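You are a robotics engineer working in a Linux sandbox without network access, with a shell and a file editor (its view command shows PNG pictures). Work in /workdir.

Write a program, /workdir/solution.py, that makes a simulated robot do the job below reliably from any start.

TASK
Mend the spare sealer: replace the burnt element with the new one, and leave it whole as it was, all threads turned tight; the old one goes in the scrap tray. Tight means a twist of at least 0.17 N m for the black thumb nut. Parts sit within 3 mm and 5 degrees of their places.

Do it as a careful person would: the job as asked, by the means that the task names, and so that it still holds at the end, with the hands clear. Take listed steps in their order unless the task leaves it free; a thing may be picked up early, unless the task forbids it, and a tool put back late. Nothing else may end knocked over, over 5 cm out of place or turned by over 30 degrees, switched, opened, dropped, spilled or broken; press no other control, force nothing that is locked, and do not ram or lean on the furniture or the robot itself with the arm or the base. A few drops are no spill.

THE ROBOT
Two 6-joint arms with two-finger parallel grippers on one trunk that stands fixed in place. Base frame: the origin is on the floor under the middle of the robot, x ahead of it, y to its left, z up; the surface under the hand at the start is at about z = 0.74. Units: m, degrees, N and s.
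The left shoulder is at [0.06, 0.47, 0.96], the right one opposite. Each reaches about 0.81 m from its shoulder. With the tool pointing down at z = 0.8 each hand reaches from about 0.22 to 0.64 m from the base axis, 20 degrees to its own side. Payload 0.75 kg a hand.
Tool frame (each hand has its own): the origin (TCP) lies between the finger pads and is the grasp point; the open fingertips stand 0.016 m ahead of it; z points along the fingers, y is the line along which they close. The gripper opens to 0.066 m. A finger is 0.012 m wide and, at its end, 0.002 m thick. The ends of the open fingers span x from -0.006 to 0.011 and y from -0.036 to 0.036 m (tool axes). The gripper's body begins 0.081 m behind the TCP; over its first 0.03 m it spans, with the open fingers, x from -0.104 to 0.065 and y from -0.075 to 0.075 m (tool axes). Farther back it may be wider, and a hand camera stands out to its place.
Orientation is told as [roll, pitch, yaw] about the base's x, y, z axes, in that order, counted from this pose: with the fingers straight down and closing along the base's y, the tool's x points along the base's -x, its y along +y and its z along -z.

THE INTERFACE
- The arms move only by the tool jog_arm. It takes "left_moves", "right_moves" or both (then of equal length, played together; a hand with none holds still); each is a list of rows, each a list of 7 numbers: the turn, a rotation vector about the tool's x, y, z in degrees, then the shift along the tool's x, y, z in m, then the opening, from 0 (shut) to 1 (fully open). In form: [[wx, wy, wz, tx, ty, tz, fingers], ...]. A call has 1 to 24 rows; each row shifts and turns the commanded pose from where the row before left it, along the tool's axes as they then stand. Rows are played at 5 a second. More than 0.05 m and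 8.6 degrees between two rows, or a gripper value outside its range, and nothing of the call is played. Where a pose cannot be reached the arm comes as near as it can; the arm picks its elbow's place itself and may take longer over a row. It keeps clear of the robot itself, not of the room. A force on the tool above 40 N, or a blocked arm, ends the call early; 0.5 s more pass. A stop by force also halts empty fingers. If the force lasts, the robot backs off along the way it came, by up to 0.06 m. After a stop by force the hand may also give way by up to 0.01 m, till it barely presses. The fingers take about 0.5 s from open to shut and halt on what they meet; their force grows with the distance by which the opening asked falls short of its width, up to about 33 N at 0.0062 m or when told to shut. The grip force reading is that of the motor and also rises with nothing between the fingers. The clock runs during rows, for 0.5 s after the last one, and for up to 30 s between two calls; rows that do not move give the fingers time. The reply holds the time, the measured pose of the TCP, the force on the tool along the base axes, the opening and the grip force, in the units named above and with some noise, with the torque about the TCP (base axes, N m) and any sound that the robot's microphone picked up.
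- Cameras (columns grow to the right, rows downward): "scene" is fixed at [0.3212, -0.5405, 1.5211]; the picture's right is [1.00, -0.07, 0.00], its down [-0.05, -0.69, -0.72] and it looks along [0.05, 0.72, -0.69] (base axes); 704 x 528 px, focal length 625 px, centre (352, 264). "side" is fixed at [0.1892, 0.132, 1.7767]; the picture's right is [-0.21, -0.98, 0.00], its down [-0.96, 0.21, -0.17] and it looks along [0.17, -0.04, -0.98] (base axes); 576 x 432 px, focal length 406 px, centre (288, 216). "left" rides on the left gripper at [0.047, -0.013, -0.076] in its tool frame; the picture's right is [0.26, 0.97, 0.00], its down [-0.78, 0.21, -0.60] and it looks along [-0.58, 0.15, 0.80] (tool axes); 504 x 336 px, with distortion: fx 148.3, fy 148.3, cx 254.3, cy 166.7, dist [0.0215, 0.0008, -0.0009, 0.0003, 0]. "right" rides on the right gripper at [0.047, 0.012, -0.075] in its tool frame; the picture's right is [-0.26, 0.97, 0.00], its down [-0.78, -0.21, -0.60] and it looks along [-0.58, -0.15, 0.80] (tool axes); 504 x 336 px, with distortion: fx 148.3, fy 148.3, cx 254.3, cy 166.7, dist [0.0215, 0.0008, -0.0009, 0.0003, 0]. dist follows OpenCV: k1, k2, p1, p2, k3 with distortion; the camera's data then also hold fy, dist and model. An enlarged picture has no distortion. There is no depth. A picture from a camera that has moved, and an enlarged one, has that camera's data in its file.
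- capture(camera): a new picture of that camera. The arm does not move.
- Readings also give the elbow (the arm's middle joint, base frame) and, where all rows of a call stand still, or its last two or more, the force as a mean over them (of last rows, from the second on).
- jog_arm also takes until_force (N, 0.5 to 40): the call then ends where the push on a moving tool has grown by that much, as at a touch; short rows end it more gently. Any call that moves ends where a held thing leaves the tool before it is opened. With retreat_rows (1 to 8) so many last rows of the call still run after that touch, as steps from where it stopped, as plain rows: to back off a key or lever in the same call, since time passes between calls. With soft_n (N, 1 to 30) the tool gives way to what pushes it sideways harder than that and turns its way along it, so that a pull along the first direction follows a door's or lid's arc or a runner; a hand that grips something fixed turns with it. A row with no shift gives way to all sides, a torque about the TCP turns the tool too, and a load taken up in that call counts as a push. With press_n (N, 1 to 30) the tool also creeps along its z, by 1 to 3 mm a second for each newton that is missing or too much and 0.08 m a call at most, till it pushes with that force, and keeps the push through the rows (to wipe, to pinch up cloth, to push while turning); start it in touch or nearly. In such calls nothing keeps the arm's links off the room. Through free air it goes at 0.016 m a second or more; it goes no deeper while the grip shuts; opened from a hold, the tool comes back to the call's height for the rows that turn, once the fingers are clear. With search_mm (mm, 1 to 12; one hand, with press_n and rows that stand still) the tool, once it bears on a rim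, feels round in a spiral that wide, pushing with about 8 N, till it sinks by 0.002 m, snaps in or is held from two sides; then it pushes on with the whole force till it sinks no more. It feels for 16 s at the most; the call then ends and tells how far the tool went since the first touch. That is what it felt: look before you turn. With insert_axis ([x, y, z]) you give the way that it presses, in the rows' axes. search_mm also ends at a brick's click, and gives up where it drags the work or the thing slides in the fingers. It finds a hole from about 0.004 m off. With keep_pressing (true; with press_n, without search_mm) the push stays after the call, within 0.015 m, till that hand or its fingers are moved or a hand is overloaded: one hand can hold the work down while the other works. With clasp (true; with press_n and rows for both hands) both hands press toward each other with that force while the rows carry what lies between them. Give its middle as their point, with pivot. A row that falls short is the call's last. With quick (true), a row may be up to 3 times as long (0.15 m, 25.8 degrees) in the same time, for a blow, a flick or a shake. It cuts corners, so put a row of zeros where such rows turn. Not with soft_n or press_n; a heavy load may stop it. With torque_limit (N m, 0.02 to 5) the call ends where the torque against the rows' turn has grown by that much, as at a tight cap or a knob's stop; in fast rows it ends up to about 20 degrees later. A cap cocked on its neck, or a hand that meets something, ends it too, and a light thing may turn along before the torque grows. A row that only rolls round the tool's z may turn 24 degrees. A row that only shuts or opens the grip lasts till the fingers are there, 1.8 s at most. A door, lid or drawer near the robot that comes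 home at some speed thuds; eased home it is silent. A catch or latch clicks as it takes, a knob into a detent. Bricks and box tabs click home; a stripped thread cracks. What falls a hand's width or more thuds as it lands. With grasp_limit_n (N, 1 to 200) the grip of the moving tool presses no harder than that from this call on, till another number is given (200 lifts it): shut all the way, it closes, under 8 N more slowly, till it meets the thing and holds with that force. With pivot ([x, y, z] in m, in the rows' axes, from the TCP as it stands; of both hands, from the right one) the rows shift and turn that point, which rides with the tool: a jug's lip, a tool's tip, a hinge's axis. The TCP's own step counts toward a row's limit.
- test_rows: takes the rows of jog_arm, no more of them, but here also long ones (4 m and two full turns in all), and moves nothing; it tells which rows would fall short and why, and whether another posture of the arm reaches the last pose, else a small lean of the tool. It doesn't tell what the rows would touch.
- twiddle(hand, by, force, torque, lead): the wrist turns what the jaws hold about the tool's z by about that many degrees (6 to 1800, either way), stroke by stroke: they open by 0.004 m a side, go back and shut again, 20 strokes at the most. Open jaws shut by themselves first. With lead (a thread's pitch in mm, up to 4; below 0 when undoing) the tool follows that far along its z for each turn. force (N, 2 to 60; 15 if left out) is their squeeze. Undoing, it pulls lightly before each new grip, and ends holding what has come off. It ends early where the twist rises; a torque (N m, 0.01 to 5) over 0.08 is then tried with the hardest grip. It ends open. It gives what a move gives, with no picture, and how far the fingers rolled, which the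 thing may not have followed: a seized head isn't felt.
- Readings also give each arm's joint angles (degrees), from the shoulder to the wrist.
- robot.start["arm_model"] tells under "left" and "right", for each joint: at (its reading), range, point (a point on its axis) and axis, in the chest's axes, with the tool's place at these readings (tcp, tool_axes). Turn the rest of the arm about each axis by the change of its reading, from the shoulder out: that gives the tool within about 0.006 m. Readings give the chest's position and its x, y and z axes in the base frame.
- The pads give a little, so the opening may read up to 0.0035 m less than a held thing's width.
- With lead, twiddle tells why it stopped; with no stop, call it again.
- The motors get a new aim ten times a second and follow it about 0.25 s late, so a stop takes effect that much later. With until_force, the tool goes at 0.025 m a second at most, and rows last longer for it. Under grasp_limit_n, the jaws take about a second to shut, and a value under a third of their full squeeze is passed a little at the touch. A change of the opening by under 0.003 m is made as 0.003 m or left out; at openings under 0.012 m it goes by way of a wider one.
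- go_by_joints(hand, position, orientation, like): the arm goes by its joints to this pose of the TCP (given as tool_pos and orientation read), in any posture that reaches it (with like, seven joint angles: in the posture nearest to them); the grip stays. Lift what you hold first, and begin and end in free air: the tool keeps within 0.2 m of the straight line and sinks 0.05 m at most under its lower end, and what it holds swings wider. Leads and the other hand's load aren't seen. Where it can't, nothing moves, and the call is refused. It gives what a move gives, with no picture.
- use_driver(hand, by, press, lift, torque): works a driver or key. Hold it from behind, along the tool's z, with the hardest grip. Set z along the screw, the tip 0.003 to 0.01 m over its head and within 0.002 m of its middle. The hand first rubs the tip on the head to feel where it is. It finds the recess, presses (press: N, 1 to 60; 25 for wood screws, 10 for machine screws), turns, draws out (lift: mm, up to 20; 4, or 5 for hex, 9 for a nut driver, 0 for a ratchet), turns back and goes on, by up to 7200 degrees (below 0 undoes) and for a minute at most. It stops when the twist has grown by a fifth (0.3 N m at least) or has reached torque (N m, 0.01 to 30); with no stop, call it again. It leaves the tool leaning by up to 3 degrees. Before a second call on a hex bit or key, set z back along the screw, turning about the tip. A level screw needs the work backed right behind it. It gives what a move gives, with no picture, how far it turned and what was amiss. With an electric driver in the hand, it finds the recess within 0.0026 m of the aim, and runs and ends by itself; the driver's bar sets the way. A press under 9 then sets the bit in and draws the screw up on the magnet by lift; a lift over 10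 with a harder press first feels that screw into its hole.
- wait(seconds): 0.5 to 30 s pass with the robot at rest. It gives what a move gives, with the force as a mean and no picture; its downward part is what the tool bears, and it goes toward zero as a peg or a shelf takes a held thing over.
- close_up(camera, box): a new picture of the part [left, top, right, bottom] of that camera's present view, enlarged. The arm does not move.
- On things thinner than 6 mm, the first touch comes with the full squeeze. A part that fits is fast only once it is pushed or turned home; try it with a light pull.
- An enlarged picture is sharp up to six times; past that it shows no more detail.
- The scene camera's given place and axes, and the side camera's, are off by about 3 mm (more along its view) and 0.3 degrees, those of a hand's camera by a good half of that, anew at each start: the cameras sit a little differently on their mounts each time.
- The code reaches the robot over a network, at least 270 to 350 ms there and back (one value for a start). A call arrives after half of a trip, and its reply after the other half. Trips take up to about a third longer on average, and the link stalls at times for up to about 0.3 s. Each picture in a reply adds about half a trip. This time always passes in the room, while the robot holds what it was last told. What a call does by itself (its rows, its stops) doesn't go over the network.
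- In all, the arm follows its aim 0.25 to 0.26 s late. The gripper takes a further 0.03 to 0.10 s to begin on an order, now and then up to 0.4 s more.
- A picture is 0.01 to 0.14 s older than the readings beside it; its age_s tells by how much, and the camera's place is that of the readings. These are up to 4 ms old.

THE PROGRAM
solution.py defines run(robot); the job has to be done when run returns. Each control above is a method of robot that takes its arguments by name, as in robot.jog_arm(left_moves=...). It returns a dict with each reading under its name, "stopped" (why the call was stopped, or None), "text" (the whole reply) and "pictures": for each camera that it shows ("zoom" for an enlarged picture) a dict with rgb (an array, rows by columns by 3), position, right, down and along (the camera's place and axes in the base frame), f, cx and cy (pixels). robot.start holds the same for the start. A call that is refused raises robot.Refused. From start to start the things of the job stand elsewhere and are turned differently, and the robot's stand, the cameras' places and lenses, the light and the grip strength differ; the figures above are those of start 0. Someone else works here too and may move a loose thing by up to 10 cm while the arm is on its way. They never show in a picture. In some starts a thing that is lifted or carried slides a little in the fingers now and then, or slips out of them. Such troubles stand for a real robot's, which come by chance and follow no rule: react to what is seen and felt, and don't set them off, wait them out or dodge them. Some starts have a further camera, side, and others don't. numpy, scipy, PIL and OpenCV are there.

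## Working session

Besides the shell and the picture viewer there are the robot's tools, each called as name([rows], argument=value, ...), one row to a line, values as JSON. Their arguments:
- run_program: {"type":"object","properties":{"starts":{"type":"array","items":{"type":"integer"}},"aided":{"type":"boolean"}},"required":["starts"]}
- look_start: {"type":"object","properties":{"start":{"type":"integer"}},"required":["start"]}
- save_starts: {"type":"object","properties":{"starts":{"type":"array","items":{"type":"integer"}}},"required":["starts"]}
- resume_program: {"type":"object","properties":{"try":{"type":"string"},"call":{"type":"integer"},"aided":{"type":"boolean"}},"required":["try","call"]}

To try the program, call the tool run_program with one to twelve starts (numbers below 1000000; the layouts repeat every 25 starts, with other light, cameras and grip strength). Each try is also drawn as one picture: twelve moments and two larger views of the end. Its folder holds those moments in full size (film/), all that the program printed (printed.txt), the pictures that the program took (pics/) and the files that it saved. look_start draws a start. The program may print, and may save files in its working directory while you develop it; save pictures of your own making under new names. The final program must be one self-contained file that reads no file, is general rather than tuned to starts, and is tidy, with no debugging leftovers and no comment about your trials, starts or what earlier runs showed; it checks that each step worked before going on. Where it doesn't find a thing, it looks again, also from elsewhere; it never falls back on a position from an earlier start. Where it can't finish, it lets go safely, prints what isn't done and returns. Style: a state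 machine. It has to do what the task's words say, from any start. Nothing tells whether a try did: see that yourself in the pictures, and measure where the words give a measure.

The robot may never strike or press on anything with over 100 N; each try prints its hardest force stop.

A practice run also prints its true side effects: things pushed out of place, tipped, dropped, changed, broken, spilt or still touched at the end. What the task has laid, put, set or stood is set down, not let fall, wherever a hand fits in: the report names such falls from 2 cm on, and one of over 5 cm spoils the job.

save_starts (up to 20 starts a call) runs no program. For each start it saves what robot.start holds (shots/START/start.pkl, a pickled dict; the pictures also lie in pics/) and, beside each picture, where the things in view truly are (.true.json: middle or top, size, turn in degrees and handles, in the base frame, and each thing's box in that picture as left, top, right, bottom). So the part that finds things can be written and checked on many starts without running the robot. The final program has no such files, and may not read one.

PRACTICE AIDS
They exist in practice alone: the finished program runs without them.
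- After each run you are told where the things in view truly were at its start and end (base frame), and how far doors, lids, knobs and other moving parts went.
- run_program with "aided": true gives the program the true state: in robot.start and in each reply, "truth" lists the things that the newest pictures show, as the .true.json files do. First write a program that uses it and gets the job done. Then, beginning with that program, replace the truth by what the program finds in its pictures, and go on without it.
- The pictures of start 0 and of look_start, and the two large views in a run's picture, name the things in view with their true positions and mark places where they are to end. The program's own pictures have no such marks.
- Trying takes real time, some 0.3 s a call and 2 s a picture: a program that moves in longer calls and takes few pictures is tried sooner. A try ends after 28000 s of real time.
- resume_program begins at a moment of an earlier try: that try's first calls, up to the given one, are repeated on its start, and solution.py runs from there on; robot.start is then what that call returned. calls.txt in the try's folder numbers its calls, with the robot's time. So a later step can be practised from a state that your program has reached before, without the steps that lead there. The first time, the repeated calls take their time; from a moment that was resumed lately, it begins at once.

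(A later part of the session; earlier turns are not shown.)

run_program(starts=[0,1,2,3,4,5,6,7,8,9,10,11], aided=true)

```text
start 0: the program ran to its end; ended at 1663 s after 942 calls; force stops 0; side effects: none; picture: runs/021_start0/film.png
truly, at the start (base frame, m): spare sealer middle [0.456, 0.127, 0.796], turned -93.0 degrees; new element middle [0.263, 0.07, 0.758], turned -90.0 degrees; jaw cover middle [0.454, 0.102, 0.802], turned -93.0 degrees; black thumb nut middle [0.461, 0.202, 0.814], turned -93.0 degrees; black thumb nut middle [0.448, 0.002, 0.814], turned -93.0 degrees; scrap tray top [0.568, 0.077, 0.744], turned -90.0 degrees; spare sealer arm middle [0.468, 0.327, 0.985], turned to 115.0 degrees (shut 0.0, open 115.0); strip rest middle [0.307, 0.07, 0.748], turned -90.0 degrees; folded red t-shirt middle [0.448, -0.2, 0.771], turned -88.0 degrees; folded grey t-shirt middle [0.445, -0.196, 0.75], turned -91.0 degrees; scrap tray middle [0.568, 0.077, 0.753], turned -90.0 degrees; sealer leaflet middle [0.755, 0.056, 0.873], turned -82.0 degrees; yellow t-shirt middle [0.37, -0.44, 0.77], its own corners (two of the hem, then the upper outer ends) [[0.292, -0.42, 0.742], [0.359, -0.468, 0.744], [0.359, -0.526, 0.741], [0.314, -0.351, 0.741]], the middle of its top edge [0.469, -0.464, 0.749], 17% lying open
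truly, at the end (base frame, m): spare sealer middle [0.453, 0.127, 0.796], turned -94.0 degrees; new element middle [0.451, 0.102, 0.802], turned -94.0 degrees; jaw cover middle [0.452, 0.101, 0.802], turned -94.0 degrees; black thumb nut middle [0.459, 0.201, 0.814], turned -56.0 degrees; black thumb nut middle [0.445, 0.002, 0.814], turned 149.0 degrees; burnt element middle [0.576, 0.085, 0.746], turned -89.0 degrees; scrap tray top [0.568, 0.077, 0.744], turned -90.0 degrees; spare sealer arm middle [0.467, 0.327, 0.985], turned to 115.0 degrees (shut 0.0, open 115.0); yellow t-shirt middle [0.37, -0.44, 0.77], its own corners (two of the hem, then the upper outer ends) [[0.292, -0.42, 0.742], [0.359, -0.468, 0.744], [0.359, -0.526, 0.741], [0.314, -0.351, 0.741]], the middle of its top edge [0.469, -0.464, 0.749], 17% lying open; folded red t-shirt middle [0.448, -0.2, 0.771], turned -88.0 degrees; folded grey t-shirt middle [0.445, -0.196, 0.75], turned -91.0 degrees
truly, parts that move: spare sealer arm turns from 0 (shut) to 115 (open) degrees: 115 at the start, 115 to 115 on the way, 115 at the end
Done: the new element is in, the cover is on, both nuts are tight and the old element is in the tray.

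start 1: the program ran to its end; ended at 1785 s after 991 calls; force stops 0; side effects: none; picture: runs/021_start1/film.png
truly, at the start (base frame, m): spare sealer middle [0.453, -0.01, 0.796], turned -98.0 degrees; new element middle [0.261, -0.065, 0.758], turned -98.0 degrees; jaw cover middle [0.449, -0.035, 0.802], turned -98.0 degrees; black thumb nut middle [0.463, 0.064, 0.814], turned -98.0 degrees; black thumb nut middle [0.436, -0.134, 0.814], turned -98.0 degrees; scrap tray top [0.562, -0.067, 0.744], turned -92.0 degrees; spare sealer arm middle [0.48, 0.189, 0.985], turned to 115.0 degrees (shut 0.0, open 115.0); strip rest middle [0.305, -0.071, 0.748], turned -98.0 degrees; folded red t-shirt middle [0.428, -0.337, 0.771], turned -91.0 degrees; folded grey t-shirt middle [0.425, -0.334, 0.75], turned -94.0 degrees; scrap tray middle [0.562, -0.067, 0.753], turned -92.0 degrees
truly, at the end (base frame, m): spare sealer middle [0.449, -0.01, 0.796], turned -99.0 degrees; new element middle [0.446, -0.034, 0.802], turned -99.0 degrees; jaw cover middle [0.445, -0.035, 0.802], turned -99.0 degrees; black thumb nut middle [0.461, 0.064, 0.814], turned -58.0 degrees; black thumb nut middle [0.43, -0.134, 0.814], turned -89.0 degrees; burnt element middle [0.568, -0.069, 0.746], turned -92.0 degrees; scrap tray top [0.562, -0.066, 0.744], turned -92.0 degrees; yellow t-shirt middle [0.339, -0.573, 0.77], its own corners (two of the hem, then the upper outer ends) [[0.262, -0.549, 0.742], [0.327, -0.601, 0.744], [0.323, -0.658, 0.741], [0.288, -0.482, 0.741]], the middle of its top edge [0.436, -0.602, 0.749], 17% lying open; folded red t-shirt middle [0.428, -0.337, 0.771], turned -91.0 degrees; folded grey t-shirt middle [0.425,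 -0.334, 0.75], turned -94.0 degrees; spare sealer arm middle [0.481, 0.188, 0.985], turned to 115.0 degrees (shut 0.0, open 115.0)
truly, parts that move: spare sealer arm turns from 0 (shut) to 115 (open) degrees: 115 at the start, 115 to 115 on the way, 115 at the end
Done: the new element is in, the cover is on, both nuts are tight and the old element is in the tray.

start 2: the program ran to its end; ended at 1784 s after 965 calls; force stops 0; side effects: none; picture: runs/021_start2/film.png
truly, at the start (base frame, m): spare sealer middle [0.473, 0.087, 0.796], turned -86.0 degrees; new element middle [0.293, 0.042, 0.758], turned -71.0 degrees; jaw cover middle [0.475, 0.062, 0.802], turned -86.0 degrees; black thumb nut middle [0.469, 0.162, 0.814], turned -86.0 degrees; black thumb nut middle [0.481, -0.038, 0.814], turned -86.0 degrees; burnt element middle [0.475, 0.062, 0.802], turned -86.0 degrees; scrap tray top [0.584, 0.077, 0.744], turned -80.0 degrees; spare sealer arm middle [0.461, 0.287, 0.985], turned to 115.0 degrees (shut 0.0, open 115.0); folded red t-shirt middle [0.513, -0.216, 0.771], turned -78.0 degrees; strip rest middle [0.334, 0.056, 0.748], turned -71.0 degrees; folded grey t-shirt middle [0.51, -0.213, 0.75], turned -81.0 degrees; scrap tray middle [0.584, 0.077, 0.753], turned -80.0 degrees; yellow t-shirt middle [0.479, -0.466, 0.77], its own corners (two of the hem, then the upper outer ends) [[0.399, -0.46, 0.742], [0.473, -0.496, 0.744], [0.482, -0.552, 0.741], [0.408, -0.388, 0.741]], the middle of its top edge [0.58, -0.472, 0.749], 17% lying open
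truly, at the end (base frame, m): spare sealer middle [0.472, 0.088, 0.796], turned -86.0 degrees; new element middle [0.474, 0.062, 0.802], turned -86.0 degrees; jaw cover middle [0.473, 0.063, 0.802], turned -86.0 degrees; black thumb nut middle [0.466, 0.163, 0.814], turned -43.0 degrees; black thumb nut middle [0.481, -0.036, 0.814], turned -66.0 degrees; burnt element middle [0.587, 0.084, 0.746], turned -85.0 degrees; scrap tray top [0.583, 0.077, 0.744], turned -79.0 degrees; spare sealer arm middle [0.457, 0.288, 0.985], turned to 115.0 degrees (shut 0.0, open 115.0); yellow t-shirt middle [0.479, -0.466, 0.77], its own corners (two of the hem, then the upper outer ends) [[0.399, -0.46, 0.742], [0.473, -0.496, 0.744], [0.482, -0.552, 0.741], [0.408, -0.388, 0.741]], the middle of its top edge [0.58, -0.472, 0.749], 17% lying open; folded red t-shirt middle [0.513, -0.216, 0.771], turned -78.0 degrees; folded grey t-shirt middle [0.51, -0.213, 0.75], turned -81.0 degrees
truly, parts that move: spare sealer arm turns from 0 (shut) to 115 (open) degrees: 115 at the start, 115 to 115 on the way, 115 at the end
Done: the new element is in, the cover is on, both nuts are tight and the old element is in the tray.

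start 3: the program ran to its end; ended at 1780 s after 956 calls; force stops 0; side effects: none; picture: runs/021_start3/film.png
truly, at the start (base frame, m): spare sealer middle [0.465, 0.076, 0.796], turned -72.0 degrees; new element middle [0.281, 0.03, 0.758], turned -77.0 degrees; jaw cover middle [0.472, 0.052, 0.802], turned -72.0 degrees; black thumb nut middle [0.442, 0.147, 0.814], turned -72.0 degrees; black thumb nut middle [0.503, -0.043, 0.814], turned -72.0 degrees; burnt element middle [0.472, 0.052, 0.802], turned -72.0 degrees; scrap tray top [0.577, 0.073, 0.744], turned -78.0 degrees; spare sealer arm middle [0.404, 0.267, 0.985], turned to 115.0 degrees (shut 0.0, open 115.0); strip rest middle [0.323, 0.04, 0.748], turned -77.0 degrees; folded red t-shirt middle [0.516, -0.223, 0.771], turned -76.0 degrees; folded grey t-shirt middle [0.513, -0.22, 0.75], turned -79.0 degrees; scrap tray middle [0.577, 0.073, 0.753], turned -78.0 degrees
truly, at the end (base frame, m): spare sealer middle [0.467, 0.077, 0.796], turned -71.0 degrees; new element middle [0.476, 0.054, 0.802], turned -71.0 degrees; jaw cover middle [0.476, 0.054, 0.802], turned -71.0 degrees; black thumb nut middle [0.442, 0.148, 0.814], turned -32.0 degrees; black thumb nut middle [0.508, -0.041, 0.814], turned 169.0 degrees; burnt element middle [0.592, 0.059, 0.746], turned -76.0 degrees; scrap tray top [0.577, 0.073, 0.744], turned -78.0 degrees; spare sealer arm middle [0.4, 0.267, 0.985], turned to 115.0 degrees (shut 0.0, open 115.0); yellow t-shirt middle [0.491, -0.474, 0.77], its own corners (two of the hem, then the upper outer ends) [[0.41, -0.47, 0.742], [0.486, -0.504, 0.744], [0.497, -0.56, 0.741], [0.418, -0.398, 0.741]], the middle of its top edge [0.592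, -0.477, 0.749], 17% lying open; folded red t-shirt middle [0.516, -0.223, 0.771], turned -76.0 degrees; folded grey t-shirt middle [0.513, -0.22, 0.75], turned -79.0 degrees
truly, parts that move: spare sealer arm turns from 0 (shut) to 115 (open) degrees: 115 at the start, 115 to 115 on the way, 115 at the end
Done: the new element is in, the cover is on, both nuts are tight and the old element is in the tray.

start 4: the program ran to its end; ended at 1702 s after 961 calls; force stops 0; side effects: none; picture: runs/021_start4/film.png
truly, at the start (base frame, m): spare sealer middle [0.476, -0.075, 0.796], turned -80.0 degrees; new element middle [0.297, -0.095, 0.758], turned -89.0 degrees; jaw cover middle [0.48, -0.1, 0.802], turned -80.0 degrees; black thumb nut middle [0.463, -0.002, 0.814], turned -80.0 degrees; black thumb nut middle [0.497, -0.199, 0.814], turned -80.0 degrees; scrap tray top [0.593, -0.093, 0.744], turned -87.0 degrees; spare sealer arm middle [0.441, 0.122, 0.985], turned to 115.0 degrees (shut 0.0, open 115.0); strip rest middle [0.341, -0.095, 0.748], turned -89.0 degrees; folded red t-shirt middle [0.486, -0.375, 0.771], turned -86.0 degrees; folded grey t-shirt middle [0.483, -0.372, 0.75], turned -88.0 degrees; scrap tray middle [0.593, -0.093, 0.753], turned -87.0 degrees
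truly, at the end (base frame, m): spare sealer middle [0.473, -0.077, 0.796], turned -81.0 degrees; new element middle [0.476, -0.102, 0.802], turned -81.0 degrees; jaw cover middle [0.477, -0.102, 0.802], turned -81.0 degrees; black thumb nut middle [0.46, -0.003, 0.814], turned 115.0 degrees; black thumb nut middle [0.493, -0.2, 0.814], turned -66.0 degrees; burnt element middle [0.6, -0.093, 0.746], turned -85.0 degrees; scrap tray top [0.591, -0.093, 0.744], turned -87.0 degrees; folded red t-shirt middle [0.486, -0.375, 0.771], turned -86.0 degrees; yellow t-shirt middle [0.419, -0.618, 0.77], its own corners (two of the hem, then the upper outer ends) [[0.341, -0.601, 0.742], [0.41, -0.647, 0.744], [0.412, -0.704, 0.741], [0.36, -0.532, 0.741]], the middle of its top edge [0.519, -0.638, 0.749], 17% lying open; folded grey t-shirt middle [0.483, -0.372, 0.75], turned -88.0 degrees; spare sealer arm middle [0.44, 0.121, 0.985], turned to 115.0 degrees (shut 0.0, open 115.0); strip rest middle [0.341, -0.095, 0.748], turned -89.0 degrees
truly, parts that move: spare sealer arm turns from 0 (shut) to 115 (open) degrees: 115 at the start, 115 to 115 on the way, 115 at the end
Done: the new element is in, the cover is on, both nuts are tight and the old element is in the tray.

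start 5: the program ran to its end; ended at 1727 s after 968 calls; force stops 0; side effects: none; picture: runs/021_start5/film.png
truly, at the start (base frame, m): spare sealer middle [0.47, 0.082, 0.796], turned -91.0 degrees; new element middle [0.293, -0.013, 0.758], turned -84.0 degrees; jaw cover middle [0.47, 0.057, 0.802], turned -91.0 degrees; black thumb nut middle [0.471, 0.157, 0.814], turned -91.0 degrees; black thumb nut middle [0.469, -0.043, 0.814], turned -91.0 degrees; scrap tray top [0.589, 0.031, 0.744], turned -88.0 degrees; spare sealer arm middle [0.472, 0.283, 0.985], turned to 115.0 degrees (shut 0.0, open 115.0); strip rest middle [0.337, -0.008, 0.748], turned -84.0 degrees; folded red t-shirt middle [0.476, -0.249, 0.771], turned -87.0 degrees; folded grey t-shirt middle [0.473, -0.245, 0.75], turned -89.0 degrees; scrap tray middle [0.589, 0.031, 0.753], turned -88.0 degrees
truly, at the end (base frame, m): spare sealer middle [0.469, 0.082, 0.796], turned -91.0 degrees; new element middle [0.468, 0.057, 0.802], turned -91.0 degrees; jaw cover middle [0.468, 0.057, 0.802], turned -91.0 degrees; black thumb nut middle [0.471, 0.157, 0.814], turned 107.0 degrees; black thumb nut middle [0.466, -0.043, 0.814], turned -87.0 degrees; burnt element middle [0.6, 0.042, 0.746], turned -87.0 degrees; scrap tray top [0.589, 0.031, 0.744], turned -88.0 degrees; spare sealer arm middle [0.474, 0.282, 0.985], turned to 115.0 degrees (shut 0.0, open 115.0); yellow t-shirt middle [0.405, -0.491, 0.77], its own corners (two of the hem, then the upper outer ends) [[0.327, -0.472, 0.742], [0.395, -0.519, 0.744], [0.396, -0.577, 0.741], [0.347, -0.403, 0.741]], the middle of its top edge [0.504, -0.512, 0.749], 17% lying open; folded red t-shirt middle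 [0.476, -0.249, 0.771], turned -87.0 degrees; folded grey t-shirt middle [0.473, -0.245, 0.75], turned -89.0 degrees
truly, parts that move: spare sealer arm turns from 0 (shut) to 115 (open) degrees: 115 at the start, 115 to 115 on the way, 115 at the end
Done: the new element is in, the cover is on, both nuts are tight and the old element is in the tray.

start 6: the program ran to its end; ended at 1898 s after 1075 calls; force stops 0; side effects: none; picture: runs/021_start6/film.png
truly, at the start (base frame, m): spare sealer middle [0.481, -0.058, 0.796], turned -102.0 degrees; new element middle [0.284, -0.048, 0.758], turned -100.0 degrees; jaw cover middle [0.476, -0.082, 0.802], turned -102.0 degrees; black thumb nut middle [0.497, 0.015, 0.814], turned -102.0 degrees; black thumb nut middle [0.454, -0.18, 0.814], turned -102.0 degrees; scrap tray top [0.57, -0.123, 0.744], turned -99.0 degrees; spare sealer arm middle [0.524, 0.138, 0.985], turned to 115.0 degrees (shut 0.0, open 115.0); strip rest middle [0.327, -0.056, 0.748], turned -100.0 degrees; folded red t-shirt middle [0.406, -0.376, 0.771], turned -98.0 degrees; folded grey t-shirt middle [0.404, -0.372, 0.75], turned -100.0 degrees; sealer leaflet middle [0.703, -0.25, 0.873], turned -99.0 degrees; scrap tray middle [0.57, -0.123, 0.753], turned -99.0 degrees; yellow t-shirt middle [0.29, -0.6, 0.77], its own corners (two of the hem, then the upper outer ends) [[0.217, -0.567, 0.742], [0.275, -0.626, 0.744], [0.265, -0.683, 0.741], [0.25, -0.503, 0.741]], the middle of its top edge [0.383, -0.64, 0.749], 17% lying open
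truly, at the end (base frame, m): spare sealer middle [0.478, -0.059, 0.796], turned -103.0 degrees; new element middle [0.474, -0.083, 0.802], turned -103.0 degrees; jaw cover middle [0.474, -0.083, 0.802], turned -103.0 degrees; black thumb nut middle [0.495, 0.014, 0.814], turned 49.0 degrees; black thumb nut middle [0.45, -0.181, 0.814], turned -102.0 degrees; burnt element middle [0.57, -0.123, 0.746], turned -93.0 degrees; scrap tray top [0.567, -0.123, 0.744], turned -99.0 degrees; yellow t-shirt middle [0.29, -0.6, 0.77], its own corners (two of the hem, then the upper outer ends) [[0.217, -0.567, 0.742], [0.275, -0.626, 0.744], [0.265, -0.683, 0.741], [0.25, -0.503, 0.741]], the middle of its top edge [0.383, -0.64, 0.749], 17% lying open; folded red t-shirt middle [0.406, -0.376, 0.771], turned -98.0 degrees; folded grey t-shirt middle [0.404, -0.372, 0.75], turned -100.0 degrees; spare sealer arm middle [0.524, 0.137, 0.985], turned to 115.0 degrees (shut 0.0, open 115.0)
truly, parts that move: spare sealer arm turns from 0 (shut) to 115 (open) degrees: 115 at the start, 115 to 115 on the way, 115 at the end
Done: the new element is in, the cover is on, both nuts are tight and the old element is in the tray.

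start 7: the program ran to its end; ended at 808 s after 416 calls; force stops 0; side effects: none; picture: runs/021_start7/film.png
truly, at the start (base frame, m): spare sealer middle [0.468, 0.073, 0.796], turned -89.0 degrees; new element middle [0.304, 0.101, 0.758], turned -92.0 degrees; jaw cover middle [0.468, 0.048, 0.802], turned -89.0 degrees; black thumb nut middle [0.467, 0.148, 0.814], turned -89.0 degrees; black thumb nut middle [0.47, -0.052, 0.814], turned -89.0 degrees; scrap tray top [0.586, 0.046, 0.744], turned -91.0 degrees; spare sealer arm middle [0.465, 0.274, 0.985], turned to 115.0 degrees (shut 0.0, open 115.0); strip rest middle [0.348, 0.099, 0.748], turned -92.0 degrees; folded red t-shirt middle [0.461, -0.229, 0.771], turned -89.0 degrees; folded grey t-shirt middle [0.458, -0.226, 0.75], turned -92.0 degrees; scrap tray middle [0.586, 0.046, 0.753], turned -91.0 degrees; yellow t-shirt middle [0.379, -0.468, 0.77], its own corners (two of the hem, then the upper outer ends) [[0.302, -0.446, 0.742], [0.368, -0.496, 0.744], [0.366, -0.553, 0.741], [0.325, -0.378, 0.741]], the middle of its top edge [0.477, -0.493, 0.749], 17% lying open
truly, at the end (base frame, m): spare sealer middle [0.467, 0.074, 0.796], turned -89.0 degrees; new element middle [0.304, 0.1, 0.758], turned -92.0 degrees; jaw cover middle [0.386, 0.067, 0.761], turned -92.0 degrees; black thumb nut middle [0.345, 0.118, 0.752], turned -69.0 degrees; black thumb nut middle [0.344, 0.079, 0.752], turned -46.0 degrees; burnt element middle [0.597, 0.054, 0.746], turned -88.0 degrees; scrap tray top [0.586, 0.046, 0.744], turned -91.0 degrees; spare sealer arm middle [0.464, 0.275, 0.985], turned to 115.0 degrees (shut 0.0, open 115.0); yellow t-shirt middle [0.379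, -0.468, 0.77], its own corners (two of the hem, then the upper outer ends) [[0.302, -0.446, 0.742], [0.368, -0.496, 0.744], [0.366, -0.553, 0.741], [0.325, -0.378, 0.741]], the middle of its top edge [0.477, -0.493, 0.749], 17% lying open; folded red t-shirt middle [0.461, -0.229, 0.771], turned -89.0 degrees; folded grey t-shirt middle [0.458, -0.226, 0.75], turned -92.0 degrees; strip rest middle [0.348, 0.099, 0.748], turned -92.0 degrees
truly, parts that move: spare sealer arm turns from 0 (shut) to 115 (open) degrees: 115 at the start, 115 to 115 on the way, 115 at the end
Not done: burnt element to the scrap tray

start 8: the program ran to its end; ended at 37 s after 27 calls; force stops 0; side effects: none; picture: runs/021_start8/film.png
truly, at the start (base frame, m): spare sealer middle [0.429, 0.115, 0.796], turned -78.0 degrees; new element middle [0.267, 0.06, 0.758], turned -81.0 degrees; jaw cover middle [0.434, 0.09, 0.802], turned -78.0 degrees; black thumb nut middle [0.414, 0.188, 0.814], turned -78.0 degrees; black thumb nut middle [0.454, -0.007, 0.814], turned -78.0 degrees; scrap tray top [0.549, 0.117, 0.744], turned -77.0 degrees; spare sealer arm middle [0.388, 0.312, 0.985], turned to 115.0 degrees (shut 0.0, open 115.0); strip rest middle [0.31, 0.066, 0.748], turned -81.0 degrees; folded red t-shirt middle [0.494, -0.18, 0.771], turned -75.0 degrees; folded grey t-shirt middle [0.491, -0.177, 0.75], turned -78.0 degrees; scrap tray middle [0.549, 0.117, 0.753], turned -77.0 degrees
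truly, at the end (base frame, m): spare sealer middle [0.429, 0.115, 0.796], turned -78.0 degrees; new element middle [0.267, 0.06, 0.758], turned -81.0 degrees; jaw cover middle [0.434, 0.09, 0.802], turned -78.0 degrees; black thumb nut middle [0.414, 0.188, 0.814], turned -78.0 degrees; black thumb nut middle [0.454, -0.007, 0.814], turned -78.0 degrees; scrap tray top [0.549, 0.117, 0.744], turned -77.0 degrees; spare sealer arm middle [0.388, 0.312, 0.985], turned to 115.0 degrees (shut 0.0, open 115.0); yellow t-shirt middle [0.473, -0.432, 0.77], its own corners (two of the hem, then the upper outer ends) [[0.393, -0.429, 0.742], [0.469, -0.462, 0.744], [0.481, -0.518, 0.741], [0.399, -0.358, 0.741]], the middle of its top edge [0.575, -0.433, 0.749], 17% lying open; folded red t-shirt middle [0.494, -0.18, 0.771], turned -75.0 degrees; folded grey t-shirt middle [0.491, -0.177, 0.75], turned -78.0 degrees
truly, parts that move: spare sealer arm turns from 0 (shut) to 115 (open) degrees: 115 at the start, 115 to 115 on the way, 115 at the end
Not done: front nut to the strip rest

start 9: the program ran to its end; ended at 1567 s after 802 calls; force stops 0; side effects: none; picture: runs/021_start9/film.png
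truly, at the start (base frame, m): spare sealer middle [0.48, 0.148, 0.796], turned -79.0 degrees; new element middle [0.305, 0.113, 0.758], turned -69.0 degrees; jaw cover middle [0.485, 0.124, 0.802], turned -79.0 degrees; black thumb nut middle [0.466, 0.222, 0.814], turned -79.0 degrees; black thumb nut middle [0.505, 0.026, 0.814], turned -79.0 degrees; scrap tray top [0.592, 0.149, 0.744], turned -76.0 degrees; spare sealer arm middle [0.441, 0.345, 0.985], turned to 115.0 degrees (shut 0.0, open 115.0); folded red t-shirt middle [0.542, -0.149, 0.771], turned -74.0 degrees; folded grey t-shirt middle [0.538, -0.146, 0.75], turned -77.0 degrees; strip rest middle [0.346, 0.129, 0.748], turned -69.0 degrees; scrap tray middle [0.592, 0.149, 0.753], turned -76.0 degrees
truly, at the end (base frame, m): spare sealer middle [0.477, 0.148, 0.796], turned -80.0 degrees; new element middle [0.482, 0.124, 0.802], turned -79.0 degrees; jaw cover middle [0.481, 0.124, 0.802], turned -80.0 degrees; black thumb nut middle [0.464, 0.222, 0.814], turned 86.0 degrees; black thumb nut middle [0.499, 0.025, 0.814], turned 128.0 degrees; burnt element middle [0.593, 0.157, 0.746], turned -76.0 degrees; scrap tray top [0.592, 0.149, 0.744], turned -76.0 degrees; spare sealer arm middle [0.441, 0.346, 0.985], turned to 115.0 degrees (shut 0.0, open 115.0); yellow t-shirt middle [0.524, -0.4, 0.77], its own corners (two of the hem, then the upper outer ends) [[0.444, -0.399, 0.742], [0.521, -0.43, 0.744], [0.534, -0.486, 0.741], [0.449, -0.327, 0.741]], the middle of its top edge [0.626, -0.4, 0.749], 17% lying open; strip rest middle [0.347, 0.128, 0.748], turned -69.0 degrees
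truly, parts that move: spare sealer arm turns from 0 (shut) to 115 (open) degrees: 115 at the start, 115 to 115 on the way, 115 at the end
Done: the new element is in, the cover is on, both nuts are tight and the old element is in the tray.

start 10: the program ran to its end; ended at 1639 s after 842 calls; force stops 0; side effects: none; picture: runs/021_start10/film.png
truly, at the start (base frame, m): spare sealer middle [0.464, 0.118, 0.796], turned -75.0 degrees; new element middle [0.277, 0.149, 0.758], turned -88.0 degrees; jaw cover middle [0.471, 0.094, 0.802], turned -75.0 degrees; black thumb nut middle [0.445, 0.191, 0.814], turned -75.0 degrees; black thumb nut middle [0.497, -0.002, 0.814], turned -75.0 degrees; scrap tray top [0.585, 0.123, 0.744], turned -76.0 degrees; spare sealer arm middle [0.412, 0.312, 0.985], turned to 115.0 degrees (shut 0.0, open 115.0); strip rest middle [0.321, 0.151, 0.748], turned -88.0 degrees; folded red t-shirt middle [0.534, -0.175, 0.771], turned -75.0 degrees; folded grey t-shirt middle [0.53, -0.172, 0.75], turned -77.0 degrees; scrap tray middle [0.585, 0.123, 0.753], turned -76.0 degrees
truly, at the end (base frame, m): spare sealer middle [0.461, 0.117, 0.796], turned -76.0 degrees; new element middle [0.467, 0.092, 0.802], turned -77.0 degrees; jaw cover middle [0.467, 0.093, 0.802], turned -77.0 degrees; black thumb nut middle [0.444, 0.19, 0.814], turned -28.0 degrees; black thumb nut middle [0.49, -0.005, 0.814], turned 159.0 degrees; burnt element middle [0.593, 0.124, 0.746], turned -76.0 degrees; scrap tray top [0.585, 0.123, 0.744], turned -76.0 degrees; spare sealer arm middle [0.414, 0.312, 0.985], turned to 115.0 degrees (shut 0.0, open 115.0); yellow t-shirt middle [0.515, -0.426, 0.77], its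 own corners (two of the hem, then the upper outer ends) [[0.435, -0.425, 0.742], [0.511, -0.456, 0.744], [0.524, -0.512, 0.741], [0.44, -0.353, 0.741]], the middle of its top edge [0.617, -0.426, 0.749], 17% lying open; strip rest middle [0.321, 0.151, 0.748], turned -88.0 degrees; folded red t-shirt middle [0.534, -0.175, 0.771], turned -75.0 degrees
truly, parts that move: spare sealer arm turns from 0 (shut) to 115 (open) degrees: 115 at the start, 115 to 115 on the way, 115 at the end
Done: the new element is in, the cover is on, both nuts are tight and the old element is in the tray.

start 11: the program ran to its end; ended at 1693 s after 913 calls; force stops 0; side effects: none; picture: runs/021_start11/film.png
truly, at the start (base frame, m): spare sealer middle [0.467, -0.069, 0.796], turned -91.0 degrees; new element middle [0.288, -0.046, 0.758], turned -97.0 degrees; jaw cover middle [0.467, -0.094, 0.802], turned -91.0 degrees; black thumb nut middle [0.468, 0.006, 0.814], turned -91.0 degrees; black thumb nut middle [0.465, -0.194, 0.814], turned -91.0 degrees; scrap tray top [0.589, -0.103, 0.744], turned -94.0 degrees; spare sealer arm middle [0.471, 0.132, 0.985], turned to 115.0 degrees (shut 0.0, open 115.0); strip rest middle [0.332, -0.051, 0.748], turned -97.0 degrees; folded red t-shirt middle [0.446, -0.369, 0.771], turned -93.0 degrees; folded grey t-shirt middle [0.443, -0.365, 0.75], turned -96.0 degrees; scrap tray middle [0.589, -0.103, 0.753], turned -94.0 degrees; yellow t-shirt middle [0.348, -0.602, 0.77], its own corners (two of the hem, then the upper outer ends) [[0.273, -0.575, 0.742], [0.335, -0.629, 0.744], [0.33, -0.686, 0.741], [0.3, -0.509, 0.741]], the middle of its top edge [0.444, -0.634, 0.749], 17% lying open
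truly, at the end (base frame, m): spare sealer middle [0.466, -0.07, 0.796], turned -92.0 degrees; new element middle [0.465, -0.096, 0.802], turned -92.0 degrees; jaw cover middle [0.466, -0.095, 0.802], turned -92.0 degrees; black thumb nut middle [0.468, 0.005, 0.814], turned 89.0 degrees; black thumb nut middle [0.462, -0.195, 0.814], turned -78.0 degrees; burnt element middle [0.598, -0.119, 0.746], turned -95.0 degrees; scrap tray top [0.589, -0.103, 0.744], turned -94.0 degrees; yellow t-shirt middle [0.348, -0.602, 0.77], its own corners (two of the hem, then the upper outer ends) [[0.273, -0.575, 0.742], [0.335, -0.629, 0.744], [0.33, -0.686, 0.741], [0.3, -0.509, 0.741]], the middle of its top edge [0.444, -0.634, 0.749], 17% lying open; folded red t-shirt middle [0.446, -0.369, 0.771], turned -93.0 degrees; folded grey t-shirt middle [0.443, -0.365, 0.75], turned -96.0 degrees; spare sealer arm middle [0.472, 0.13, 0.985], turned to 115.0 degrees (shut 0.0, open 115.0)
truly, parts that move: spare sealer arm turns from 0 (shut) to 115 (open) degrees: 115 at the start, 115 to 115 on the way, 115 at the end
Done: the new element is in, the cover is on, both nuts are tight and the old element is in the tray.
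```

```bash
cd /workdir && for k in 0 1 2 3 4 5 6 7 8 9 10 11; do echo "== $k"; grep "TROUBLE" runs/021_start$k/dbg.txt | cut -c1-130; done; grep -h '!!' runs/021_start*/dbg.txt | sed 's/^\[[0-9]*\]//; s/[0-9.]\+/N/g' | sort | uniq -c | sort -rn | cut -c1-400
```

```text
== 0
[183] TROUBLE the strip rest is not where it was
[330] TROUBLE the strip rest is not where it was
[435] TROUBLE the new element could not be lined up with its studs
[459] TROUBLE the new element could not be lined up with its studs
[478] TROUBLE the new element could not be lined up with its studs
[486] TROUBLE the strip rest is not where it was
[491] TROUBLE the strip rest is not where it was
[504] TROUBLE the strip rest is not where it was
== 1
[155] TROUBLE the strip rest is not where it was
[179] TROUBLE the sealer is not where it was
[386] TROUBLE the strip rest is not where it was
[408] TROUBLE the strip rest is not where it was
[442] TROUBLE the scrap tray is not where it was
[499] TROUBLE the new element does not lie right on the sealer
== 2
[319] TROUBLE the strip rest is not where it was
[328] TROUBLE the strip rest is not where it was
[437] TROUBLE the new element does not lie right on the sealer
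[758] TROUBLE the front nut did not go onto its studs
[774] TROUBLE the front nut did not go onto its studs
== 3
[330] TROUBLE the strip rest is not where it was
[395] TROUBLE the scrap tray is not where it was
[411] TROUBLE the burnt element is not where it was
[450] TROUBLE the new element did not go onto its studs
[475] TROUBLE the new element does not lie right on the sealer
[782] TROUBLE the front nut did not go onto its studs
[889] TROUBLE the right hand was out of reach
== 4
[399] TROUBLE the strip rest is not where it was
== 5
[398] TROUBLE the burnt element is not where it was
[438] TROUBLE the new element did not go onto its studs
[456] TROUBLE the new element did not go onto its studs
[474] TROUBLE the new element did not go onto its studs
[530] TROUBLE the new element does not lie right on the sealer
== 6
[151] TROUBLE the strip rest is not where it was
[175] TROUBLE the sealer is not where it was
[400] TROUBLE the strip rest is not where it was
[482] TROUBLE the new element did not go onto its studs
[511] TROUBLE the new element does not lie right on the sealer
[566] TROUBLE the right hand was stopped in row 9 (right hand): the held thing left the tool; the commanded pose is now the measur
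[588] TROUBLE the right hand was stopped in row 9 (right hand): the held thing left the tool; the commanded pose is now the measur
[875] TROUBLE the front nut is not where it was
[918] TROUBLE the front nut did not go onto its studs
== 7
[318] TROUBLE the strip rest is not where it was
[388] TROUBLE the burnt element is not where it was
[396] TROUBLE no hand can bring the burnt element to the scrap tray
[398] TROUBLE no hand can bring the burnt element to the scrap tray
[400] TROUBLE no hand can bring the burnt element to the scrap tray
[402] TROUBLE no hand can bring the burnt element to the scrap tray
[404] TROUBLE no hand can bring the burnt element to the scrap tray
[406] TROUBLE no hand can bring the burnt element to the scrap tray
[408] TROUBLE no hand can bring the burnt element to the scrap tray
[410] TROUBLE no hand can bring the burnt element to the scrap tray
[412] TROUBLE no hand can bring the burnt element to the scrap tray
== 8
[6] TROUBLE there is no clear way for the left hand
[8] TROUBLE there is no clear way for the left hand
[10] TROUBLE there is no clear way for the left hand
[12] TROUBLE there is no clear way for the left hand
[14] TROUBLE there is no clear way for the left hand
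[16] TROUBLE there is no clear way for the left hand
[18] TROUBLE there is no clear way for the left hand
[20] TROUBLE there is no clear way for the left hand
[22] TROUBLE there is no clear way for the left hand
[24] TROUBLE there is no clear way for the left hand
== 9
[311] TROUBLE the strip rest is not where it was
== 10
[328] TROUBLE the strip rest is not where it was
[365] TROUBLE the strip rest is not where it was
== 11
     22    !! stopped in row N (right hand): the torque grew by the amount asked; the commanded pose is now the measured one ['stopped in row N (right hand): the torque grew by the amount asked; the commanded pose is now the measured one']
     18    !! stopped in row N (left hand): the torque grew by the amount asked; the commanded pose is now the measured one ['stopped in row N (left hand): the torque grew by the amount asked; the commanded pose is now the measured one']
      2    !! stopped in row N (right hand): the held thing left the tool; the commanded pose is now the measured one ['stopped in row N (right hand): the held thing left the tool; the commanded pose is now the measured one']
      1    !! None ['right hand out of reach, approached as far as the arm can: row N (row N: joint N at its end (N is at the shoulder); short by N m and N degrees)']
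```

```bash
cd /workdir && for k in 0 1 2 3 4 5 6 9 10 11; do echo "== $k"; grep '\] tighten\|STATE tighten' runs/021_start$k/dbg.txt | awk '/STATE/{printf "\n  "; next} {if ($3>5.2 || $4=="False") printf "%s%s z%.1f r%.2f | ", $3, ($4=="False"?"*":""), $6, $10}'; echo; done
```

```text
== 0

  5.28 z68.4 r-0.02 | 5.61 z68.5 r-0.13 | 5.94* z68.0 r0.02 | 6.02* z68.0 r-0.00 | 
  5.42 z67.8 r-0.17 | 5.83* z67.4 r-0.07 | 6.09* z67.0 r0.04 | 
== 1

  5.35 z67.5 r0.10 | 5.59 z66.4 r-0.00 | 5.83* z66.1 r0.04 | 5.92* z66.2 r-0.03 | 
  5.35 z67.2 r-0.12 | 5.83* z66.8 r-0.09 | 6.02* z66.7 r-0.01 | 
== 2

  5.31 z68.0 r-0.20 | 5.62 z67.4 r-0.06 | 5.94* z67.7 r-0.01 | 6.06* z67.3 r0.00 | 
  5.42 z67.1 r-0.23 | 5.87* z66.7 r0.04 | 6.04* z66.6 r0.03 | 
== 3

  5.31 z67.9 r-0.25 | 5.61 z67.4 r-0.27 | 5.90* z67.5 r-0.00 | 5.94* z67.4 r-0.04 | 
  
  1.53* z66.4 r0.02 | 1.67* z66.4 r-0.04 | 
== 4

  5.35 z67.2 r-0.15 | 5.54 z67.2 r0.06 | 5.73 z67.4 r-0.21 | 5.92* z67.0 r0.07 | 5.95* z67.2 r-0.17 | 
  5.35 z67.7 r-0.15 | 5.83* z67.3 r0.00 | 6.04* z67.1 r-0.00 | 
== 5

  5.31 z68.1 r-0.12 | 5.61 z67.4 r-0.16 | 5.90* z67.7 r-0.07 | 5.99* z67.5 r0.05 | 
  5.35 z67.6 r-0.14 | 5.83* z67.2 r-0.07 | 6.06* z66.7 r0.03 | 
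== 6

  5.35 z66.7 r0.05 | 5.59 z67.0 r0.07 | 5.83* z66.3 r-0.06 | 5.99* z66.2 r-0.04 | 
  5.35 z67.0 r-0.12 | 5.83* z66.8 r-0.01 | 6.06* z66.7 r-0.08 | 
== 9

  5.28 z69.2 r-0.23 | 5.61 z68.8 r-0.04 | 5.94* z68.4 r-0.10 | 6.02* z68.8 r-0.10 | 
  5.35 z66.5 r-0.08 | 5.73* z66.4 r0.02 | 6.02* z66.3 r-0.06 | 
== 10

  5.28 z69.3 r-0.08 | 5.61 z68.9 r-0.08 | 5.94* z69.3 r0.01 | 6.06* z69.2 r0.07 | 
  5.21 z66.8 r-0.10 | 5.56 z66.6 r-0.28 | 5.90* z66.6 r-0.06 | 5.99* z66.3 r-0.24 | 
== 11

  5.21 z67.5 r0.07 | 5.42 z67.3 r-0.05 | 5.62 z67.2 r-0.02 | 5.83* z67.0 r-0.06 | 5.99* z67.2 r0.09 | 
  5.35 z67.7 r-0.23 | 5.83* z67.4 r-0.09 | 6.09* z67.1 r-0.01 | 
```

```bash
cd /workdir && cat dev/tr.sh dev/ov.py; for k in 0 1 2 3 5 6; do echo "== $k"; awk '/STATE fit \[\(.new/{p=1} /STATE take \[\(.rear nut., .sealer/{p=0} p' runs/021_start$k/dbg.txt | grep "STATE\|TROUBLE\|\] fit\|hover" | sed 's/np.float64//g; s/\([0-9]\.[0-9]\)[0-9]*/\1/g' | grep -v "back_off" | cut -c1-70 | tr '\n' ';' | sed "s/\[('//g; s/')\]//g; s/STATE //g; s/TROUBLE/\nTROUBLE/g"; echo; done
```

```text
#!/bin/bash
# tr.sh run before after [nth]: context round a TROUBLE
n=$(grep -v "truth" $1/dbg.txt | grep -n TROUBLE | sed -n "${4:-1}p" | cut -d: -f1)
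grep -v "truth" $1/dbg.txt | sed -n "$((n-$2)),$((n+$3))p" | sed 's/ corr.* S (/ S(/; s/   / /' | cut -c1-170
"""ov.py run scale cols name:n ... -> /tmp/a.png  (the overlay whose first picture is at or just before call n)"""
import cv2,numpy as np,sys,glob,os
run,k,cols=sys.argv[1],float(sys.argv[2]),int(sys.argv[3]); I=[]
for a in sys.argv[4:]:
    name,n,*part=a.split(':'); f=[f for f in sorted(glob.glob(f'{run}/fit*_{name}.jpg')) if int(os.path.basename(f)[3:7])<=int(n)][-1]
    im=cv2.imread(f); T=[im[:,i:i+504] for i in range(0,im.shape[1],504)]
    I+=[cv2.resize(t,None,fx=k,fy=k,interpolation=cv2.INTER_CUBIC) for t in ([T[int(c)] for c in part[0]] if part else T)]
I+=[0*I[0]]*(-len(I)%cols)
cv2.imwrite('/tmp/a.png',np.vstack([np.hstack(I[i:i+cols]) for i in range(0,len(I),cols)]))
== 0
[416] fit new element', 'sealer t=751;[427] hover ((0.2), (22.5));[429] hover ((0.2), (22.4));[431] hover ((0.2), (22.4));[433] hover ((0.2), (22.4));[435] hover ((0.2), (22.4));[435] 
TROUBLE the new element could not be lined up with its studs;[436] fit new element', 'sealer t=767;[449] hover ((0.7), (22.8));[453] hover ((0.5), (23.0));[455] hover ((0.5), (23.0));[457] hover ((0.5), (23.0));[459] hover ((0.5), (23.0));[459] 
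TROUBLE the new element could not be lined up with its studs;[460] fit new element', 'sealer t=787;[470] hover ((0.1), (23.4));[472] hover ((0.1), (23.4));[474] hover ((0.1), (23.4));[476] hover ((0.1), (23.3));[478] hover ((0.1), (23.4));[478] 
TROUBLE the new element could not be lined up with its studs;[479] set_down new element', 'strip rest t=801;[486] 
TROUBLE the strip rest is not where it was;[487] search new element', 'strip rest t=811;[488] set_down new element', 'strip rest t=811;[491] 
TROUBLE the strip rest is not where it was;[492] search new element', 'strip rest t=816;[495] set_down new element', 'strip rest t=820;[504] 
TROUBLE the strip rest is not where it was;[505] search new element', 'strip rest t=833;[506] set_down new element', 'strip rest t=833;[522] take new element', 'sealer t=850;[537] fit new element', 'sealer t=874;[549] hover ((0.7), (23.7));[552] fit 0.5 0.2;[557] fitted ((0.6), (0.2));[557] take cover', 'sealer t=895;[572] fit cover', 'sealer t=919;[583] hover ((0.5), (17.6));[586] fit 1.4 0.9;[591] fitted ((0.6), (-0.0));
== 1
[475] fit new element', 'sealer t=855;[486] hover ((1.0), (24.8));[492] hover ((0.5), (22.8));[495] fit 1.4 1.7;[499] 
TROUBLE the new element does not lie right on the sealer;[501] take new element', 'sealer t=884;[518] fit new element', 'sealer t=909;[534] hover ((0.5), (23.6));[538] fit 1.6 1.7;[543] fitted ((0.8), (0.2));[543] take cover', 'sealer t=933;[557] fit cover', 'sealer t=953;[570] hover ((0.2), (19.4));[573] fit 1.0 7.4;[576] fit 1.0 7.3;[579] fit 1.1 7.3;[584] fitted ((0.7), (0.2));
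== 2
[415] fit new element', 'sealer t=797;[428] hover ((0.6), (22.4));[432] fit 0.1 -0.1;[437] 
TROUBLE the new element does not lie right on the sealer;[439] take new element', 'sealer t=823;[455] fit new element', 'sealer t=850;[468] hover ((1.1), (24.9));[474] hover ((1.0), (23.6));[481] hover ((0.7), (22.0));[484] fit 1.5 0.7;[489] fitted ((0.7), (0.8));[489] take cover', 'sealer t=883;[505] fit cover', 'sealer t=906;[518] hover ((0.8), (18.0));[521] fit 0.7 0.1;[526] fitted ((1.1), (-0.0));
== 3
[433] fit new element', 'sealer t=823;[443] hover ((3.1), (20.9));[447] hover ((0.8), (23.7));[450] fit 3.3 3.1;[450] 
TROUBLE the new element did not go onto its studs;[451] fit new element', 'sealer t=845;[462] hover ((0.8), (23.2));[465] fit 1.8 7.4;[468] fit 1.7 7.5;[471] fit 1.8 7.2;[475] 
TROUBLE the new element does not lie right on the sealer;[477] take new element', 'sealer t=875;[491] fit new element', 'sealer t=891;[504] hover ((0.9), (24.5));[508] fit 0.7 0.2;[513] fitted ((0.6), (0.1));[513] take cover', 'sealer t=912;[526] fit cover', 'sealer t=931;[543] hover ((2.0), (21.5));[551] hover ((1.0), (17.0));[555] hover ((0.9), (18.0));[559] fit 0.8 1.2;[564] fitted ((0.9), (0.1));
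== 5
[419] fit new element', 'sealer t=774;[434] hover ((0.9), (23.0));[438] fit 8.6 0.0;[438] 
TROUBLE the new element did not go onto its studs;[439] fit new element', 'sealer t=796;[452] hover ((0.8), (24.2));[456] fit 7.4 0.0;[456] 
TROUBLE the new element did not go onto its studs;[457] fit new element', 'sealer t=815;[470] hover ((0.5), (24.4));[474] fit 6.3 0.0;[474] 
TROUBLE the new element did not go onto its studs;[475] set_down new element', 'strip rest t=832;[490] take new element', 'sealer t=850;[505] fit new element', 'sealer t=877;[521] hover ((0.7), (22.4));[525] fit 0.2 -0.0;[530] 
TROUBLE the new element does not lie right on the sealer;[532] take new element', 'sealer t=904;[547] fit new element', 'sealer t=921;[560] hover ((0.6), (23.0));[564] fit 0.2 -0.0;[569] fitted ((0.1), (0.1));[569] take cover', 'sealer t=939;[582] fit cover', 'sealer t=958;[595] hover ((0.3), (18.8));[598] fit 0.4 0.1;[602] fitted ((0.7), (0.2));
== 6
[463] fit new element', 'sealer t=858;[478] hover ((0.3), (23.0));[482] fit 1.0 15.9;[482] 
TROUBLE the new element did not go onto its studs;[483] fit new element', 'sealer t=881;[498] hover ((1.4), (24.1));[502] hover ((0.4), (22.7));[506] fit 0.4 0.1;[511] 
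TROUBLE the new element does not lie right on the sealer;[513] take new element', 'sealer t=912;[529] fit new element', 'sealer t=931;[543] hover ((0.9), (22.6));[547] fit 1.1 0.0;[552] fitted ((0.8), (0.0));[552] take cover', 'sealer t=953;[566] 
TROUBLE the right hand was stopped in row 9 (right hand): the he;[568] search cover', 'sealer t=978;[572] take cover', 'sealer t=978;[588] 
TROUBLE the right hand was stopped in row 9 (right hand): the he;[590] search cover', 'sealer t=1005;[594] take cover', 'sealer t=1005;[609] fit cover', 'sealer t=1028;[622] hover ((0.2), (18.5));[626] fit 1.3 -0.2;[631] fitted ((0.7), (-0.0));
```

```bash
cd /workdir && s(){ awk -v a=$2 -v b=$3 '{n=substr($1,2,length($1)-2)+0} n>=a && n<=b' runs/021_start$1/dbg.txt | sed 's/ corr.* S (/ S(/; s/   / /; s/np.float64//g' | cut -c1-${4:-230}; }; s 0 424 429; echo; s 2 432 439; echo; s 5 434 438; echo; s 5 525 532; echo; s 6 506 513; cat > dev/s.sh <<'E'
#!/bin/bash
# s.sh run a b [width]: log lines of calls a..b
awk -v a=$2 -v b=$3 '{n=substr($1,2,length($1)-2)+0} n>=a && n<=b' runs/$1/dbg.txt | sed 's/ corr.* S (/ S(/; s/   / /; s/np.float64//g; s/\([0-9]\.[0-9][0-9]\)[0-9]*/\1/g' | cut -c1-${4:-200}
E
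chmod +x dev/s.sh
```

```text
[427] see new element held False 0.76 98 n0/14 moved (-2.6 0.3 -1.6 0.8 1.4 -0.5) sd (2.5 0.2 0.6) onS (2.8 -0.3 80.6)
[427] sight left True 0.91 53 S(456.4 109.9 -93.0)
[427] hover ((0.28334597046486854), (22.50243773427381))
[429] see new element held False 0.76 98 n0/14 moved (-2.6 0.3 -1.6 0.8 1.4 -0.5) sd (2.5 0.2 0.6) onS (2.8 -0.3 80.6)
[429] sight left True 0.91 53 S(456.4 109.9 -93.0)
[429] hover ((0.28342481650068996), (22.495127691278345))

[432] see new element held True 0.94 239 n0/1 moved (-0.2 0.0 -0.1 0.3 0.2 0.0) sd (0.1 0.1 0.2) onS (0.1 -0.3 59.6)
[432] sight right True 0.94 149 S(467.2 63.4 -86.3)
[432] fit 0.14052278335997043 -0.11793355305503295
[437] sight right True 0.94 190 S(467.1 63.4 -86.3)
[437] see new element  True 0.97 262 n0/1 moved (0.7 -0.2 1.2 0.1 -0.5 -0.0) sd (0.2 0.1 0.4) onS (0.7 -0.2 61.2)
[437] TROUBLE the new element does not lie right on the sealer
[437] truth new (472.0 63.0 802.0) -87.0 0; cover (375.0 69.0 761.0) -72.0 0; nut (319.0 84.0 752.0) -24.0 0; nut (335.0 35.0 752.0) -11.0 0; bur (587.0 84.0 746.0) -85.0 0
[437] STATE back_off [('new element', 'sealer')] t=819
[439] truth new (472.0 63.0 802.0) -87.0 0; cover (375.0 69.0 761.0) -72.0 0; nut (319.0 84.0 752.0) -24.0 0; nut (335.0 35.0 752.0) -11.0 0; bur (587.0 84.0 746.0) -85.0 0
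[439] STATE take [('new element', 'sealer')] t=823

[434] see new element held True 0.87 235 n0/1 moved (0.1 -0.1 0.5 -0.3 -0.3 -0.0) sd (0.2 0.1 0.3) onS (-0.1 -0.5 83.2)
[434] sight right True 0.95 127 S(468.7 55.2 -90.8)
[434] hover ((0.9394414738716365), (23.09033293651555))
[438] see new element held True 0.82 240 n9/14 moved (-7.3 0.4 -1.5 0.3 -0.5 -0.2) sd (0.1 0.1 0.2) onS (-7.4 0.2 58.9)
[438] sight right True 0.91 153 S(468.2 54.6 -90.8)
[438] fit 8.649159303995045 0.04550458985395911
[438] TROUBLE the new element did not go onto its studs
[438] truth new (470.0 58.0 803.0) -91.0 1; cover (373.0 -4.0 761.0) -83.0 0; nut (328.0 32.0 752.0) 116.0 0; nut (336.0 -25.0 752.0) -23.0 0; bur (600.0 42.0 746.0) -87.0 0
[438] STATE back_off [('new element', 'sealer')] t=792

[525] see new element held True 0.86 236 n0/14 moved (-0.1 -0.3 0.1 -0.1 -0.1 0.1) sd (0.2 0.1 0.2) onS (0.1 0.2 59.6)
[525] sight left True 0.80 107 S(468.3 54.7 -90.8)
[525] fit 0.25613643630395383 -0.006416958895652525
[530] sight left True 0.90 167 S(468.4 54.6 -90.8)
[530] see new element  True 0.96 260 n0/1 moved (0.9 0.3 1.3 -0.2 -0.6 0.1) sd (0.2 0.1 0.4) onS (-0.8 -0.2 61.3)
[530] TROUBLE the new element does not lie right on the sealer
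[530] truth new (470.0 57.0 802.0) -91.0 0; cover (373.0 -4.0 761.0) -83.0 0; nut (328.0 32.0 752.0) 116.0 0; nut (336.0 -25.0 752.0) -23.0 0; bur (600.0 42.0 746.0) -87.0 0
[530] STATE back_off [('new element', 'sealer')] t=900
[532] truth new (470.0 57.0 802.0) -91.0 0; cover (373.0 -4.0 761.0) -83.0 0; nut (328.0 32.0 752.0) 116.0 0; nut (336.0 -25.0 752.0) -23.0 0; bur (600.0 42.0 746.0) -87.0 0
[532] STATE take [('new element', 'sealer')] t=904

[506] see new element held True 0.88 219 n0/1 moved (0.5 -0.3 0.3 0.1 0.2 0.0) sd (0.1 0.1 0.3) onS (0.4 -0.2 59.9)
[506] sight right True 0.71 91 S(479.9 -82.8 -102.6)
[506] fit 0.43423061577016253 0.16398614193044447
[511] sight right True 0.82 155 S(480.0 -82.7 -102.6)
[511] see new element  True 0.92 231 n0/1 moved (0.1 -0.4 1.3 0.2 -0.7 -0.2) sd (0.1 0.1 0.5) onS (0.0 -0.5 61.3)
[511] TROUBLE the new element does not lie right on the sealer
[511] truth new (475.0 -83.0 802.0) -103.0 0; cover (363.0 -61.0 761.0) -100.0 0; nut (328.0 -26.0 752.0) -64.0 0; nut (320.0 -74.0 752.0) -58.0 0; bur (570.0 -123.0 746.0) -93.0 0
[511] STATE back_off [('new element', 'sealer')] t=908
[513] truth new (475.0 -83.0 802.0) -103.0 0; cover (363.0 -61.0 761.0) -100.0 0; nut (328.0 -26.0 752.0) -64.0 0; nut (320.0 -74.0 752.0) -58.0 0; bur (570.0 -123.0 746.0) -93.0 0
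[513] STATE take [('new element', 'sealer')] t=912
```

```bash
cd /workdir && python dev/ov.py runs/021_start0 1 3 new:427 && cp /tmp/a.png /tmp/b.png && python dev/ov.py runs/021_start5 1 3 new:434 new:438 && python -c "
import cv2,numpy as np
cv2.imwrite('/tmp/a.png',np.vstack([cv2.imread('/tmp/b.png'),cv2.imread('/tmp/a.png')]))"
```

```text
(no output)
```

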